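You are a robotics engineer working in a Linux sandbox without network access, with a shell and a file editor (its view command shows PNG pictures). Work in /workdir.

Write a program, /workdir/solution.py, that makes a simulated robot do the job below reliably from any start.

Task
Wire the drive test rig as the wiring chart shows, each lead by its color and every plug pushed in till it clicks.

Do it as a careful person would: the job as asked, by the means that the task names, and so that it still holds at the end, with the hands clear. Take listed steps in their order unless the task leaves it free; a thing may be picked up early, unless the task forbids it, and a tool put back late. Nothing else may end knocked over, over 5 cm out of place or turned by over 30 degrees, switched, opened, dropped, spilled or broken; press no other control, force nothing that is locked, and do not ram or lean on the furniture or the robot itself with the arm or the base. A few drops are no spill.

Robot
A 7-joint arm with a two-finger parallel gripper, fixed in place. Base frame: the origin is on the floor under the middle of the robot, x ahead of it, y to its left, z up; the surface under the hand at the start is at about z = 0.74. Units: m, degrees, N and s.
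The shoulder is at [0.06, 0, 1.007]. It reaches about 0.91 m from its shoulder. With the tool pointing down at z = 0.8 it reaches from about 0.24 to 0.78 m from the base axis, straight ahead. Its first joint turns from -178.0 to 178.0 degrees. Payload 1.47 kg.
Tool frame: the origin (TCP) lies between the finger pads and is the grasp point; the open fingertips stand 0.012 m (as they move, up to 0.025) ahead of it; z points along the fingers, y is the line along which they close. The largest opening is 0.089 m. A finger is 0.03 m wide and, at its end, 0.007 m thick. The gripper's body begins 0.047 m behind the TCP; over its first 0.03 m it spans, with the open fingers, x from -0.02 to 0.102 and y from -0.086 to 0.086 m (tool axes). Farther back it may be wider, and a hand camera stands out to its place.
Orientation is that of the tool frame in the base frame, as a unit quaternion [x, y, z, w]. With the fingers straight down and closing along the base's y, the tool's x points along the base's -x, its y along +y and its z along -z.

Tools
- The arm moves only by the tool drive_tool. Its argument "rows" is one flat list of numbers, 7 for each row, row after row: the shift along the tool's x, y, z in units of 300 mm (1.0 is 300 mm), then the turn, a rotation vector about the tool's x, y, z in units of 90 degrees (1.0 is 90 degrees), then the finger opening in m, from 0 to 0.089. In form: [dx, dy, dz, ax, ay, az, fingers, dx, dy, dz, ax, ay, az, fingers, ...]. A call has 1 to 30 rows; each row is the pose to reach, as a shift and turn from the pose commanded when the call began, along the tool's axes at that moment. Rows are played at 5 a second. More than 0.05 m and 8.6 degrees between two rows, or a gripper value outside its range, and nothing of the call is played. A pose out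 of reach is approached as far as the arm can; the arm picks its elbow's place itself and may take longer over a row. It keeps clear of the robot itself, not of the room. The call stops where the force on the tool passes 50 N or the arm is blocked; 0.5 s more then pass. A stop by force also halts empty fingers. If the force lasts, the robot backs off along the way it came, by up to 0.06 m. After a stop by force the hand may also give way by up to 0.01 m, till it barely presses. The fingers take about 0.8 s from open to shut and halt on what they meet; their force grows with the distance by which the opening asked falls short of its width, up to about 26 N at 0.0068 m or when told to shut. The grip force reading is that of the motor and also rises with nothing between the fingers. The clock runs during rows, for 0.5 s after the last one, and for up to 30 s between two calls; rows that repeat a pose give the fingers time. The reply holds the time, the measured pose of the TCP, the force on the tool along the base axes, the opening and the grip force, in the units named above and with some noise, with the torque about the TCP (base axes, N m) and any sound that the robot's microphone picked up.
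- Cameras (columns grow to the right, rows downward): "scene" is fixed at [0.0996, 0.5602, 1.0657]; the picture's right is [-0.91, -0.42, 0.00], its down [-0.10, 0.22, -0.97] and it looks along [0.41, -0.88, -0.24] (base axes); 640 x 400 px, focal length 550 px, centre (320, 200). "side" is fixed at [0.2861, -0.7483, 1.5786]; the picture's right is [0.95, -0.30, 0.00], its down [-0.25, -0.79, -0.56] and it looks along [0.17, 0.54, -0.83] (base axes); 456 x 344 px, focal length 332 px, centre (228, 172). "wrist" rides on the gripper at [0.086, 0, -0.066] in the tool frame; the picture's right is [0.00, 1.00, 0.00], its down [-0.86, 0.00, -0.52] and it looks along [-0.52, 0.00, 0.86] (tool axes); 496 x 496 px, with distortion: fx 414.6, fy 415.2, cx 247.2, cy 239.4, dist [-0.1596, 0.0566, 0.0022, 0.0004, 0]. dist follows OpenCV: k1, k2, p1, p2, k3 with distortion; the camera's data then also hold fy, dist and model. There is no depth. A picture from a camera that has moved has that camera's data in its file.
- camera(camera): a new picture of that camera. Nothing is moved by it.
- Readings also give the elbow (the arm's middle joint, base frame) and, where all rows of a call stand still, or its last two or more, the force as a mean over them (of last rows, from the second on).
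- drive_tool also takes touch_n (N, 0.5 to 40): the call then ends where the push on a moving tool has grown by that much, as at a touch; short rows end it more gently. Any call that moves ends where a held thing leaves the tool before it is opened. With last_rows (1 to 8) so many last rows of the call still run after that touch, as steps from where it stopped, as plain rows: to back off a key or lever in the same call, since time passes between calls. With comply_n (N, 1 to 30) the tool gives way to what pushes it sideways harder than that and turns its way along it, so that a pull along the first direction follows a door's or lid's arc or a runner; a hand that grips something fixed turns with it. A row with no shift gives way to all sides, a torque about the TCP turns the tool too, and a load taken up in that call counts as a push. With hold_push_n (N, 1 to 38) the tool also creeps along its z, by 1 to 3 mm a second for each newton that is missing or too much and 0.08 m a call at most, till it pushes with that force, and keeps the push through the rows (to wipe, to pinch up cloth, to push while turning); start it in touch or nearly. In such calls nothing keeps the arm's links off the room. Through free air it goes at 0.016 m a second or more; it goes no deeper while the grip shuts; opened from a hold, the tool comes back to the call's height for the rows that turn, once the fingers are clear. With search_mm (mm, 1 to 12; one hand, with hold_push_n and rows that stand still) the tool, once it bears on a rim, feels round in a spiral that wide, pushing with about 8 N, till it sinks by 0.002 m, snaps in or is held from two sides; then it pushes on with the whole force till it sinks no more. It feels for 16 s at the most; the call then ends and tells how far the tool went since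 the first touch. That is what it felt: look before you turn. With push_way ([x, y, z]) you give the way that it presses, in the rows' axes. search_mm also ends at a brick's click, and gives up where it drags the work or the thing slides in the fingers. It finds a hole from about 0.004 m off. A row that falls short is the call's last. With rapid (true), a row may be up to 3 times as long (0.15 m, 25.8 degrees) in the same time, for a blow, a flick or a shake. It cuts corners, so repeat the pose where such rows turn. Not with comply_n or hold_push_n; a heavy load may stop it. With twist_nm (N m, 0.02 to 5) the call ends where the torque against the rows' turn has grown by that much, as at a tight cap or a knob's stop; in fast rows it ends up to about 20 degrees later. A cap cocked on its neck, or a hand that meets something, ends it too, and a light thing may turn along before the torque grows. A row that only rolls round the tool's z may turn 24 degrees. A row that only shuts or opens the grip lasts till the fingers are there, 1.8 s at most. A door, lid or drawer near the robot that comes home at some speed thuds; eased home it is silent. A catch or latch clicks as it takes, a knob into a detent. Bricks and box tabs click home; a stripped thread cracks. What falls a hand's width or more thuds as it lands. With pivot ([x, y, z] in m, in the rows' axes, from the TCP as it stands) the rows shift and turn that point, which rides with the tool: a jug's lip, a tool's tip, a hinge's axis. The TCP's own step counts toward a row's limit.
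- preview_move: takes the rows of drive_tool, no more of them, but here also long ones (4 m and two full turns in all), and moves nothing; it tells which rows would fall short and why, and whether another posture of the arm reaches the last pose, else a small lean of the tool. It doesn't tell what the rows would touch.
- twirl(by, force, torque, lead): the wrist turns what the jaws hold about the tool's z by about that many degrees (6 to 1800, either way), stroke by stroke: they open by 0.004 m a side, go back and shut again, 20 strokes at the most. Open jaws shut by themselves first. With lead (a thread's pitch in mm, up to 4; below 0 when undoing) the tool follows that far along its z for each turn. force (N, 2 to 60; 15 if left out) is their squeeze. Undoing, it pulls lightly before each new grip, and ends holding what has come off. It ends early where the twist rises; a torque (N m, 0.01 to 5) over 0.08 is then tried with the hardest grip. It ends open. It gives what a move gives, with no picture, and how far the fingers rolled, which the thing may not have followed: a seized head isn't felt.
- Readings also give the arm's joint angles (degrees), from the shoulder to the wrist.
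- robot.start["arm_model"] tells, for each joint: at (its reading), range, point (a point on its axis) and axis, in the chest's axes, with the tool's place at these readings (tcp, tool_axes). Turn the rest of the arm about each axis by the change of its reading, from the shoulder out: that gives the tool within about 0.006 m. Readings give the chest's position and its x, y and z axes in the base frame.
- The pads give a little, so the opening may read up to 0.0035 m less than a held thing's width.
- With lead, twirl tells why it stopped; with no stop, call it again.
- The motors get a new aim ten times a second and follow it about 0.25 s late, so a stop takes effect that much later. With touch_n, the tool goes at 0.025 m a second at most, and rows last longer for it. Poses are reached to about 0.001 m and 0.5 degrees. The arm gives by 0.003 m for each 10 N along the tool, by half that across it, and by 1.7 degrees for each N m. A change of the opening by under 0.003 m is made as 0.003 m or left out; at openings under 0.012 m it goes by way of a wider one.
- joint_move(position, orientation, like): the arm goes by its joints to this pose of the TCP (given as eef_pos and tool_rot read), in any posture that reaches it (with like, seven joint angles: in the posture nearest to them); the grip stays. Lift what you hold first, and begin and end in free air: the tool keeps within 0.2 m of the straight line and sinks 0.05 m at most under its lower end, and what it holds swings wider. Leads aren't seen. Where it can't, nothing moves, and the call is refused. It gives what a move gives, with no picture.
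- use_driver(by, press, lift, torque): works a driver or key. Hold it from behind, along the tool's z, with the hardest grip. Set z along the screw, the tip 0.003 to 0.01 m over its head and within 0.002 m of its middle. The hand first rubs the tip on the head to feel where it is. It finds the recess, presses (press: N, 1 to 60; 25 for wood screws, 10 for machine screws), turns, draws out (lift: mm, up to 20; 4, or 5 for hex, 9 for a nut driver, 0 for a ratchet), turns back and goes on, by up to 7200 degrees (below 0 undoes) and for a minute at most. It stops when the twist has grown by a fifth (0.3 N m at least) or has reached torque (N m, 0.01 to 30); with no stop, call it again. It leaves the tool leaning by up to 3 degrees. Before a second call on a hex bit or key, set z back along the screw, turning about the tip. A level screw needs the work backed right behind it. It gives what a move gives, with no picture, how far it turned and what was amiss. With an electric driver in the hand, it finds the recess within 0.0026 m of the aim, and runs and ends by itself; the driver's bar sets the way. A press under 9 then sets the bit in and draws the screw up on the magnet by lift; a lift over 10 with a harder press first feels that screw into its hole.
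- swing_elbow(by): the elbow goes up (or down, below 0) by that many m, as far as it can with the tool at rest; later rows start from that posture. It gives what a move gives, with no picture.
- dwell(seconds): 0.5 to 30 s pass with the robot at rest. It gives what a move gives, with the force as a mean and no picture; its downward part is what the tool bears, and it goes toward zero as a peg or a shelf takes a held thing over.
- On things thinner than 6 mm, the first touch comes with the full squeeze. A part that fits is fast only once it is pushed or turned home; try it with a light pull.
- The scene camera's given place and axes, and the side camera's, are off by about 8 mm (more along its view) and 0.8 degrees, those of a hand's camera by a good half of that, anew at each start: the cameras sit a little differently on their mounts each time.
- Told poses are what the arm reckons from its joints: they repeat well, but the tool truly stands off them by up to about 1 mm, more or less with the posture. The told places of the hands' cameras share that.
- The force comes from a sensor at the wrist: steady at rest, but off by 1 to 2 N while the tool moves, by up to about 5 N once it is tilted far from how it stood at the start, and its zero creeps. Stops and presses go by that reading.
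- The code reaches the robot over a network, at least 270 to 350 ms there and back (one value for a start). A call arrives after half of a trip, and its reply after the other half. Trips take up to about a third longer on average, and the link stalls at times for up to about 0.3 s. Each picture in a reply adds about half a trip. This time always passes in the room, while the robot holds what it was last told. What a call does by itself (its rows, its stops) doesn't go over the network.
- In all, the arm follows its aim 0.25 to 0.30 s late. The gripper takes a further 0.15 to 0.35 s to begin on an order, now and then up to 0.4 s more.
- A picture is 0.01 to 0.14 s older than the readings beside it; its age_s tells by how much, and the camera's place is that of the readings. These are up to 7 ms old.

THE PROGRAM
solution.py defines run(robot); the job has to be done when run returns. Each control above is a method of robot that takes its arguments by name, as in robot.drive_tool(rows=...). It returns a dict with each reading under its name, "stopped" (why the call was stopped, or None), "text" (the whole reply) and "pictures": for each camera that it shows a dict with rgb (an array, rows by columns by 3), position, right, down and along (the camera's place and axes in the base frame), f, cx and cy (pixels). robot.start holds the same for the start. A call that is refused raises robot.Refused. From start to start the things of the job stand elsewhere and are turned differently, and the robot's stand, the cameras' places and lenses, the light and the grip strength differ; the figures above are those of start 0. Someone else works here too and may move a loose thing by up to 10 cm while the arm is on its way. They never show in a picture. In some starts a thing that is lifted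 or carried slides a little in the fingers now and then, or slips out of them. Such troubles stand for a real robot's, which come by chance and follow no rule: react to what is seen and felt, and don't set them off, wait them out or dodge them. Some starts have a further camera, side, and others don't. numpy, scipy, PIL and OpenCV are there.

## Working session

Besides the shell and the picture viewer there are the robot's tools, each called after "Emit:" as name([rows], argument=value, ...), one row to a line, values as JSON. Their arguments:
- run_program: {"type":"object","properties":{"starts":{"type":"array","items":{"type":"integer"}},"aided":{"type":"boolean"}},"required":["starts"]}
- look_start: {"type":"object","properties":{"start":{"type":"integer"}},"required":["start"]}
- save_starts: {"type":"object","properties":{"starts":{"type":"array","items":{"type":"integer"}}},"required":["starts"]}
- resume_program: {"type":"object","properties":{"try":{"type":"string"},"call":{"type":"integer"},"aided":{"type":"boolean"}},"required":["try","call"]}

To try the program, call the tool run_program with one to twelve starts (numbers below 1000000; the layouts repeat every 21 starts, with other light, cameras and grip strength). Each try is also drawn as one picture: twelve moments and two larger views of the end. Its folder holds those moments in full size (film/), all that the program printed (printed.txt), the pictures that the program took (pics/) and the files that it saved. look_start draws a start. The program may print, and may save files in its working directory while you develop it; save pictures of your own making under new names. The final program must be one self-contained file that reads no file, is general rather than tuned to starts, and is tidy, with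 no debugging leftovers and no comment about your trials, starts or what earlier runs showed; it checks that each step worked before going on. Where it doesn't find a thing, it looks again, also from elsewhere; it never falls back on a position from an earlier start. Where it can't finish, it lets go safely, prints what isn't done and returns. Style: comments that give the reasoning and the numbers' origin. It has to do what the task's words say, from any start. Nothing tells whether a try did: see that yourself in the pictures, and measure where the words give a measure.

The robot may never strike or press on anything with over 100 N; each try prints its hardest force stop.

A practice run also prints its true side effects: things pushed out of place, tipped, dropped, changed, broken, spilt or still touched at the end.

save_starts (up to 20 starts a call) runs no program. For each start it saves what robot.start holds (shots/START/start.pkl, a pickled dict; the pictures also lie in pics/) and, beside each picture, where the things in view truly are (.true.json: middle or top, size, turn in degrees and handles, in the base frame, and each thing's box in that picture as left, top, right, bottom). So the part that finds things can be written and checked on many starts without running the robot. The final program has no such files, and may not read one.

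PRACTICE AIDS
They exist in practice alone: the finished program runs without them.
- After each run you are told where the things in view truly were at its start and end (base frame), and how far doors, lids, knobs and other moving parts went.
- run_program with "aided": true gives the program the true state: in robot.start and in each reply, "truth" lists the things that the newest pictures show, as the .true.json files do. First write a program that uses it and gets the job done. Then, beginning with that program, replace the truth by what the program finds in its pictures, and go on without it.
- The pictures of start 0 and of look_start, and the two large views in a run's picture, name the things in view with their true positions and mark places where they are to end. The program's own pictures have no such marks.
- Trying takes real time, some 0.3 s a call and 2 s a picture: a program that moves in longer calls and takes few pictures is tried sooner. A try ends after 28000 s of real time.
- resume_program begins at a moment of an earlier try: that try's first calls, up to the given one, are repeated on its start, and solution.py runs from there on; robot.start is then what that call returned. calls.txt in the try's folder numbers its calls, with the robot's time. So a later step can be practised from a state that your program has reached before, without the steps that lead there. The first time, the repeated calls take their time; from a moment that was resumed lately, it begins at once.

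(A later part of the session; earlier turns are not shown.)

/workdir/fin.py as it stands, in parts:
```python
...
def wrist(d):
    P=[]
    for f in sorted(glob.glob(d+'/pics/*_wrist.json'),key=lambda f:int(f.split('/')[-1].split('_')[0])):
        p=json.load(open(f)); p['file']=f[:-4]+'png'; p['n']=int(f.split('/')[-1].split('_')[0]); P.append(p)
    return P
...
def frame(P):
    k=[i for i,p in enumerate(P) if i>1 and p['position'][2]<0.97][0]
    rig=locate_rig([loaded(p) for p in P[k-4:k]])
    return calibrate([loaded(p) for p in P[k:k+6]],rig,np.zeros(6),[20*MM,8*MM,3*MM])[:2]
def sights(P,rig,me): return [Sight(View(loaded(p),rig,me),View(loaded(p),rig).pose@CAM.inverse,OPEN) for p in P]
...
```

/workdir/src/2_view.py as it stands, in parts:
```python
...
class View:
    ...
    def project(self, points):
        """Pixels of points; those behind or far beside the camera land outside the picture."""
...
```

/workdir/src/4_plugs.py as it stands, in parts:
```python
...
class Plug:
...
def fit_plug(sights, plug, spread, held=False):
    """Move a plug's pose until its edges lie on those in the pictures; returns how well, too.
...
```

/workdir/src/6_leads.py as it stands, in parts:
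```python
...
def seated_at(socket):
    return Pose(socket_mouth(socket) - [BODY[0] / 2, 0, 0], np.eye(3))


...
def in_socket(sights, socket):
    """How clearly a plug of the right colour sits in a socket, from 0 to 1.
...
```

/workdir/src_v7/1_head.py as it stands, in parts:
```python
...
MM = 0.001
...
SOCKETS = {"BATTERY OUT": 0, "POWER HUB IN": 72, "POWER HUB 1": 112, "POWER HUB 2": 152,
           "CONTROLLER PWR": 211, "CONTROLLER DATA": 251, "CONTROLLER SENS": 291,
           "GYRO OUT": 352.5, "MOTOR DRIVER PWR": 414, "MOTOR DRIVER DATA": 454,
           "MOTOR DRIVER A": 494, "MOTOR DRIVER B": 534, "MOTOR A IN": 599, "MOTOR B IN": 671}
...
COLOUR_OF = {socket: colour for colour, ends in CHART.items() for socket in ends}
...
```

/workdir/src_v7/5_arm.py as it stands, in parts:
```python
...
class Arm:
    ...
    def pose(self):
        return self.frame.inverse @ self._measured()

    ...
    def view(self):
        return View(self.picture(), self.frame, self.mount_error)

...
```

```bash
cd /workdir && cat > t_chk.py <<'E'
from fin import *
import sys
rows=[]
for d in ['runs/040_start2117','runs/040_start2118','runs/040_start2107','runs/040_start2112']:
    P=wrist(d); rig,me=frame(P); S=sights(P[-5:],rig,me)
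    print(d)
    for n in SOCKETS:
        p=Plug(COLOUR_OF[n],seated_at(n),socket=n); s=min(S,key=lambda s:abs(s.view.project(p.pose.at)[0]-s.view.centre[0]))
        q,f=fit_plug([s],p,[4*MM,1.5*MM,0.5*MM,0,2,8])
        print('  %-18s'%n,np.round((q.pose.at-p.pose.at)/MM,1),round(q.pose.yaw,1),round(f,2),round(in_socket([s],n),2))
E
OMP_NUM_THREADS=1 python t_chk.py; cat fin.py | head -40; cat t_fseq.py
```

```text
runs/040_start2117
  BATTERY OUT        [-1.  -0.4 -0.2] -1.6 0.51 1.0
  POWER HUB IN       [-1.2  0.1 -0.2] 0.8 0.45 1.0
  POWER HUB 1        [-2.2 -0.2 -0. ] -0.0 0.56 0.78
  POWER HUB 2        [-1.  -0.1 -0.1] -0.0 0.52 1.0
  CONTROLLER PWR     [-0.7 -0.2 -0.1] 0.2 0.61 0.86
  CONTROLLER DATA    [-0.7 -0.2  0.1] 1.9 0.42 1.0
  CONTROLLER SENS    [-0.6 -0.1 -0.1] -0.3 0.49 1.0
  GYRO OUT           [-0.5  0.2 -0.1] 0.6 0.47 1.0
  MOTOR DRIVER PWR   [-0.5  0.2 -0.1] -1.2 0.53 1.0
  MOTOR DRIVER DATA  [-0.1  0.3 -0.1] 0.3 0.46 1.0
  MOTOR DRIVER A     [-0.7 -0.1  0. ] 0.6 0.52 1.0
  MOTOR DRIVER B     [ 0.2  0.1 -0.2] 0.1 0.42 1.0
  MOTOR A IN         [ 0.6 -0.5 -0. ] -0.5 0.47 1.0
  MOTOR B IN         [ 1.  -0.6 -0.2] -0.2 0.42 0.99
runs/040_start2118
  BATTERY OUT        [-0.4 -0.5 -0.1] -1.4 0.51 1.0
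  POWER HUB IN       [-0.7 -0.1 -0. ] 1.0 0.49 1.0
  POWER HUB 1        [-0.5 -0.   0. ] -0.1 0.5 0.68
  POWER HUB 2        [-0.7 -0.1 -0. ] -0.4 0.5 1.0
  CONTROLLER PWR     [-0.1 -0.3  0. ] -0.4 0.58 0.98
  CONTROLLER DATA    [ 0.2 -0.2  0.1] -0.0 0.37 1.0
  CONTROLLER SENS    [-1.   0.4 -0. ] -2.7 0.46 1.0
  GYRO OUT           [-0.4 -0.1  0.2] -0.9 0.48 1.0
  MOTOR DRIVER PWR   [ 0.4 -0.1 -0. ] -0.1 0.49 1.0
  MOTOR DRIVER DATA  [ 0.   0.4 -0.1] 0.5 0.46 1.0
  MOTOR DRIVER A     [0.4 0.1 0.1] -0.8 0.48 1.0
  MOTOR DRIVER B     [ 0.5 -0.3 -0.1] 0.2 0.4 0.96
  MOTOR A IN         [ 0.6 -0.8  0. ] -0.8 0.45 1.0
  MOTOR B IN         [ 0.9 -0.8 -0.1] -0.6 0.39 0.98
runs/040_start2107
  BATTERY OUT        [-0.4 -0.  -0.1] -1.7 0.52 1.0
  POWER HUB IN       [-0.4  0.7 -0.2] 1.4 0.47 1.0
  POWER HUB 1        [-0.9  0.1  0. ] -0.2 0.56 0.92
  POWER HUB 2        [-0.7 -0.1 -0.1] 0.2 0.53 1.0
  CONTROLLER PWR     [-0.4 -0.1 -0.1] 0.2 0.61 0.84
  CONTROLLER DATA    [-0.   0.4  0.1] 0.0 0.42 1.0
  CONTROLLER SENS    [-0.4 -0.  -0. ] 0.2 0.48 1.0
  GYRO OUT           [-0.5  0.1 -0. ] -1.2 0.5 1.0
  MOTOR DRIVER PWR   [ 0.2  0.1 -0. ] -0.5 0.53 1.0
  MOTOR DRIVER DATA  [ 0.1  0.5 -0.1] 1.2 0.46 1.0
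  MOTOR DRIVER A     [-0.1 -0.2  0. ] 0.7 0.53 1.0
  MOTOR DRIVER B     [ 0.5 -0.2 -0.2] -0.0 0.43 1.0
  MOTOR A IN         [ 0.4 -0.5  0.1] 0.3 0.48 1.0
  MOTOR B IN         [ 0.5 -0.4 -0.2] -0.2 0.42 1.0
runs/040_start2112
  BATTERY OUT        [1.5 1.5 0.1] -1.3 0.56 1.0
  POWER HUB IN       [ 1.3  1.7 -0.1] 1.1 0.51 1.0
  POWER HUB 1        [1.7 1.  0.2] 0.2 0.6 0.47
  POWER HUB 2        [1.2 1.6 0.1] -0.5 0.53 1.0
  CONTROLLER PWR     [1.8 1.  0.2] 0.2 0.64 0.85
  CONTROLLER DATA    [2.  0.6 0. ] 0.2 0.43 0.99
  CONTROLLER SENS    [1.5 1.1 0.1] -0.3 0.49 1.0
  GYRO OUT           [1.6 0.7 0.2] 0.0 0.51 1.0
  MOTOR DRIVER PWR   [2.2 1.3 0.1] -0.3 0.55 1.0
  MOTOR DRIVER DATA  [ 2.   0.8 -0.1] 0.7 0.47 1.0
  MOTOR DRIVER A     [2.3 0.7 0.2] -0.4 0.54 1.0
  MOTOR DRIVER B     [ 2.6  0.2 -0.1] 0.8 0.45 0.99
  MOTOR A IN         [2.4 0.4 0. ] -1.2 0.49 1.0
  MOTOR B IN         [ 2.8 -0.4 -0. ] 0.0 0.44 0.99
# helpers for runs of the final build (no log): pictures from pics/
from lib import *
from PIL import Image
CAM=Pose(np.array([0.086,0,-0.066]),Rotation.from_matrix(np.array([[0,1,0],[-0.857,0,-0.515],[-0.515,0,0.857]]).T).as_matrix())
def wrist(d):
    P=[]
    for f in sorted(glob.glob(d+'/pics/*_wrist.json'),key=lambda f:int(f.split('/')[-1].split('_')[0])):
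        p=json.load(open(f)); p['file']=f[:-4]+'png'; p['n']=int(f.split('/')[-1].split('_')[0]); P.append(p)
    return P
def loaded(p): return {**p,'rgb':np.array(Image.open(p['file']).convert('RGB'))}
def frame(P):
    k=[i for i,p in enumerate(P) if i>1 and p['position'][2]<0.97][0]
    rig=locate_rig([loaded(p) for p in P[k-4:k]])
    return calibrate([loaded(p) for p in P[k:k+6]],rig,np.zeros(6),[20*MM,8*MM,3*MM])[:2]
def sights(P,rig,me): return [Sight(View(loaded(p),rig,me),View(loaded(p),rig).pose@CAM.inverse,OPEN) for p in P]
def mos(S,z,xs=(0.02,-0.2),ys=(0.04,-0.72),cell=MM):
    pts=grid(np.arange(*xs,-cell),np.arange(*ys,-cell),z); best=np.full(pts.shape[:2],9.); im=np.zeros(pts.shape[:2]+(3,),np.uint8)
    for s in S:
        v=s.view; d=np.linalg.norm(pts-v.pose.at,axis=-1)+5*(v.sample(s.unhidden,pts)<0.99)+20*~v.shows(pts)
        k=d<best; im[k]=v.sample(v.rgb,pts)[k]; best[k]=d[k]
    return im
# usage: t_fseq.py RUN start s_centre first last : survey mosaics of a final-build try
from fin import *
import sys
from multiprocessing import Pool
d=f'runs/{sys.argv[1]}_start{sys.argv[2]}'; sc=int(sys.argv[3]); P=wrist(d); rig,me=frame(P)
G=[];g=[]
for p in P[11:]:
    if p['position'][2]>1.0: g.append(p)
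    elif g: G.append(g); g=[]
G=[g[i:i+4] for g in G for i in range(0,len(g)-3,4)]
print(len(G),'surveys'); G=G[int(sys.argv[4]):int(sys.argv[5])]
def one(g):
    im=mos(sights(g,rig,me),0.01,xs=(0.03,-0.27),ys=(-sc*MM+0.16,-sc*MM-0.16))[:300,:320].copy(); cv2.putText(im,str(g[0]['n']),(3,292),0,0.5,(255,255,0),1); return im
ims=Pool(6).map(one,G); ims+=[0*ims[0]]*(-len(ims)%5)
cv2.imwrite('v/a.png',np.vstack([np.hstack(ims[i:i+5]) for i in range(0,len(ims),5)])[...,::-1])
```

```bash
cd /workdir && cat > t_chk2.py <<'E'
from fin import *
def crop(d,n):
    P=wrist(d); rig,me=frame(P); S=sights(P[-5:],rig,me)
    at=seated_at(n).at; s=min(S,key=lambda s:abs(s.view.project(at)[0]-s.view.centre[0]))
    u,v=s.view.project(at).astype(int); im=np.pad(np.asarray(s.view.rgb),((100,100),(100,100),(0,0)))[v+100-60:v+100+60,u+100-100:u+100+100]
    im=cv2.resize(im.astype(np.uint8),None,fx=3.6,fy=3.6,interpolation=cv2.INTER_CUBIC)
    im=(255*(im/255.)**0.65).astype(np.uint8); cv2.putText(im,d[-4:]+' '+n,(5,420),0,0.7,(255,255,0),2); return im
ims=[crop('runs/040_start2117','POWER HUB 1'),crop('runs/040_start2119','POWER HUB 1'),crop('runs/040_start2118','CONTROLLER SENS'),crop('runs/040_start2107','CONTROLLER SENS')]
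cv2.imwrite('v/a.png',np.vstack([np.hstack(ims[:2]),np.hstack(ims[2:])])[...,::-1])
E
OMP_NUM_THREADS=1 python t_chk2.py; grep -n -i -c click runs/040_start2117/calls.txt; head -5 runs/040_start2117/calls.txt | cut -c1-200; ls runs/040_start2118/film
```

```text
0
1 2.4 s preview_move
2 5.0 s drive_tool
3 5.4 s camera
4 5.9 s preview_move
5 8.4 s drive_tool
00_0s.png
01_35s.png
02_90s.png
03_128s.png
04_195s.png
05_276s.png
06_434s.png
07_607s.png
08_793s.png
09_928s.png
10_1084s.png
11_1241s.png
```

View /workdir/v/a.png

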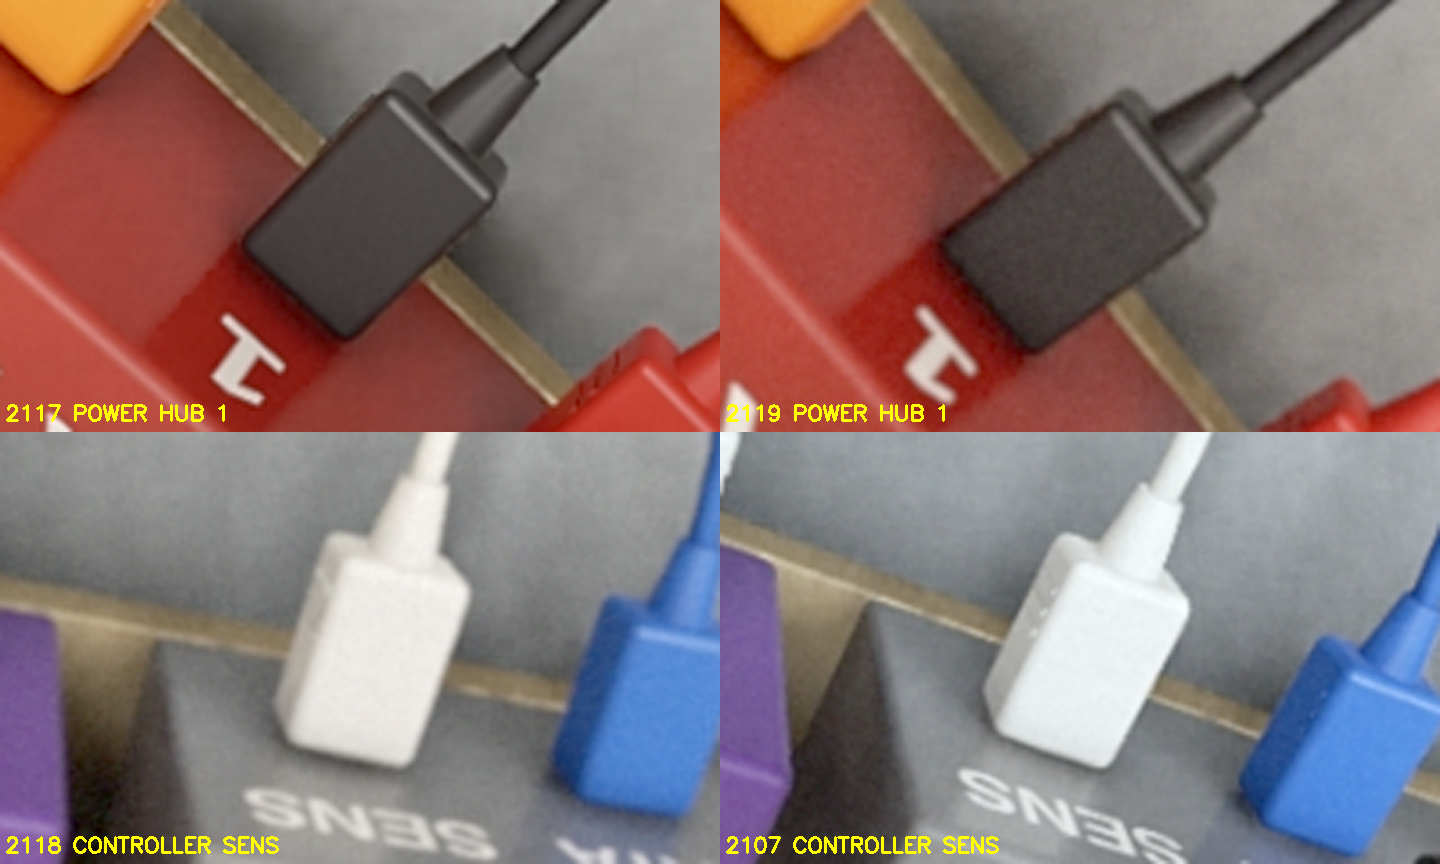

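View /workdir/runs/040_start2118/film.png

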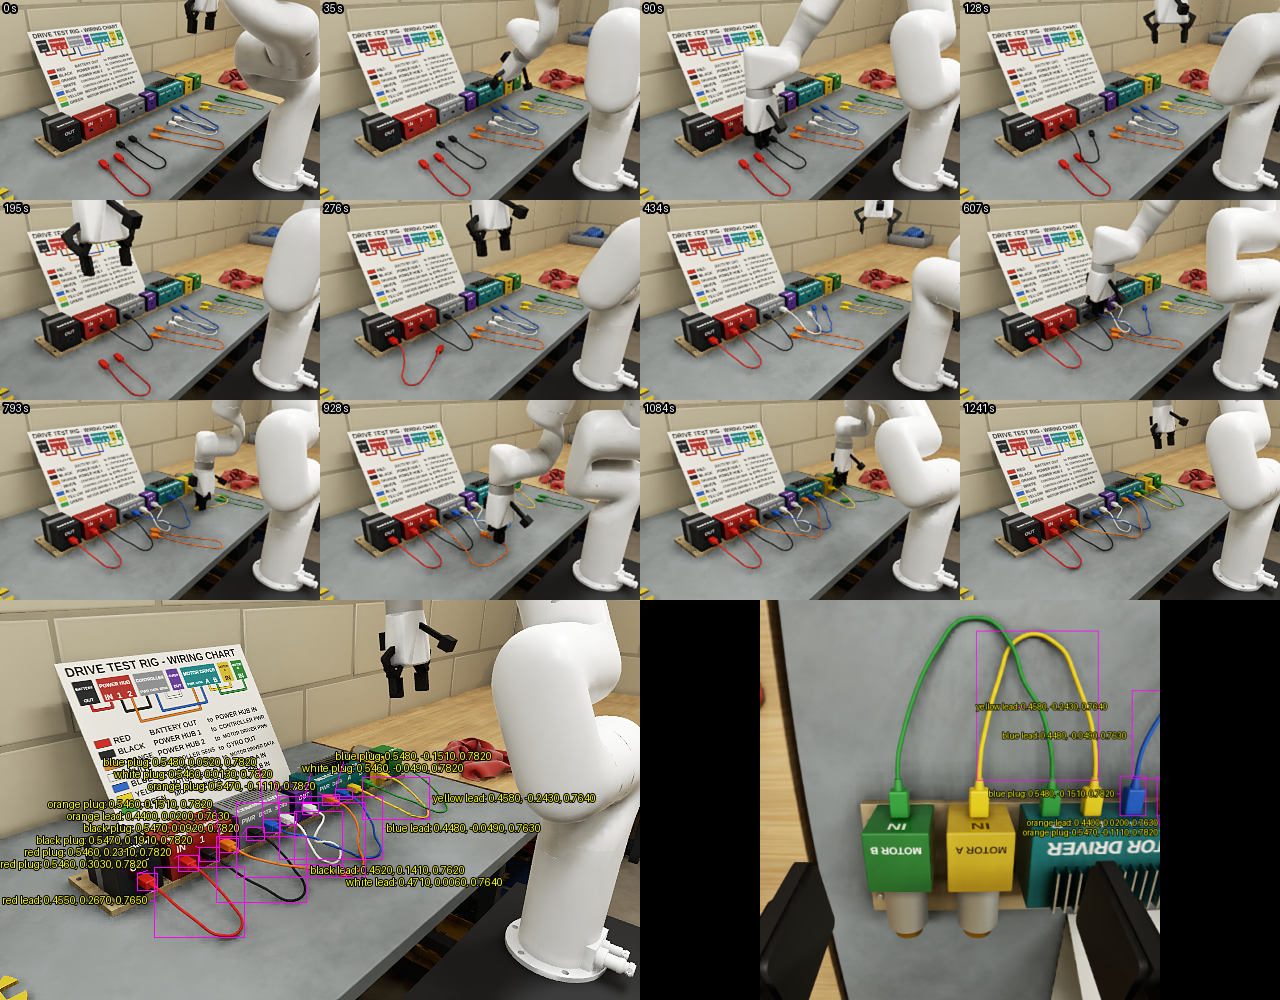

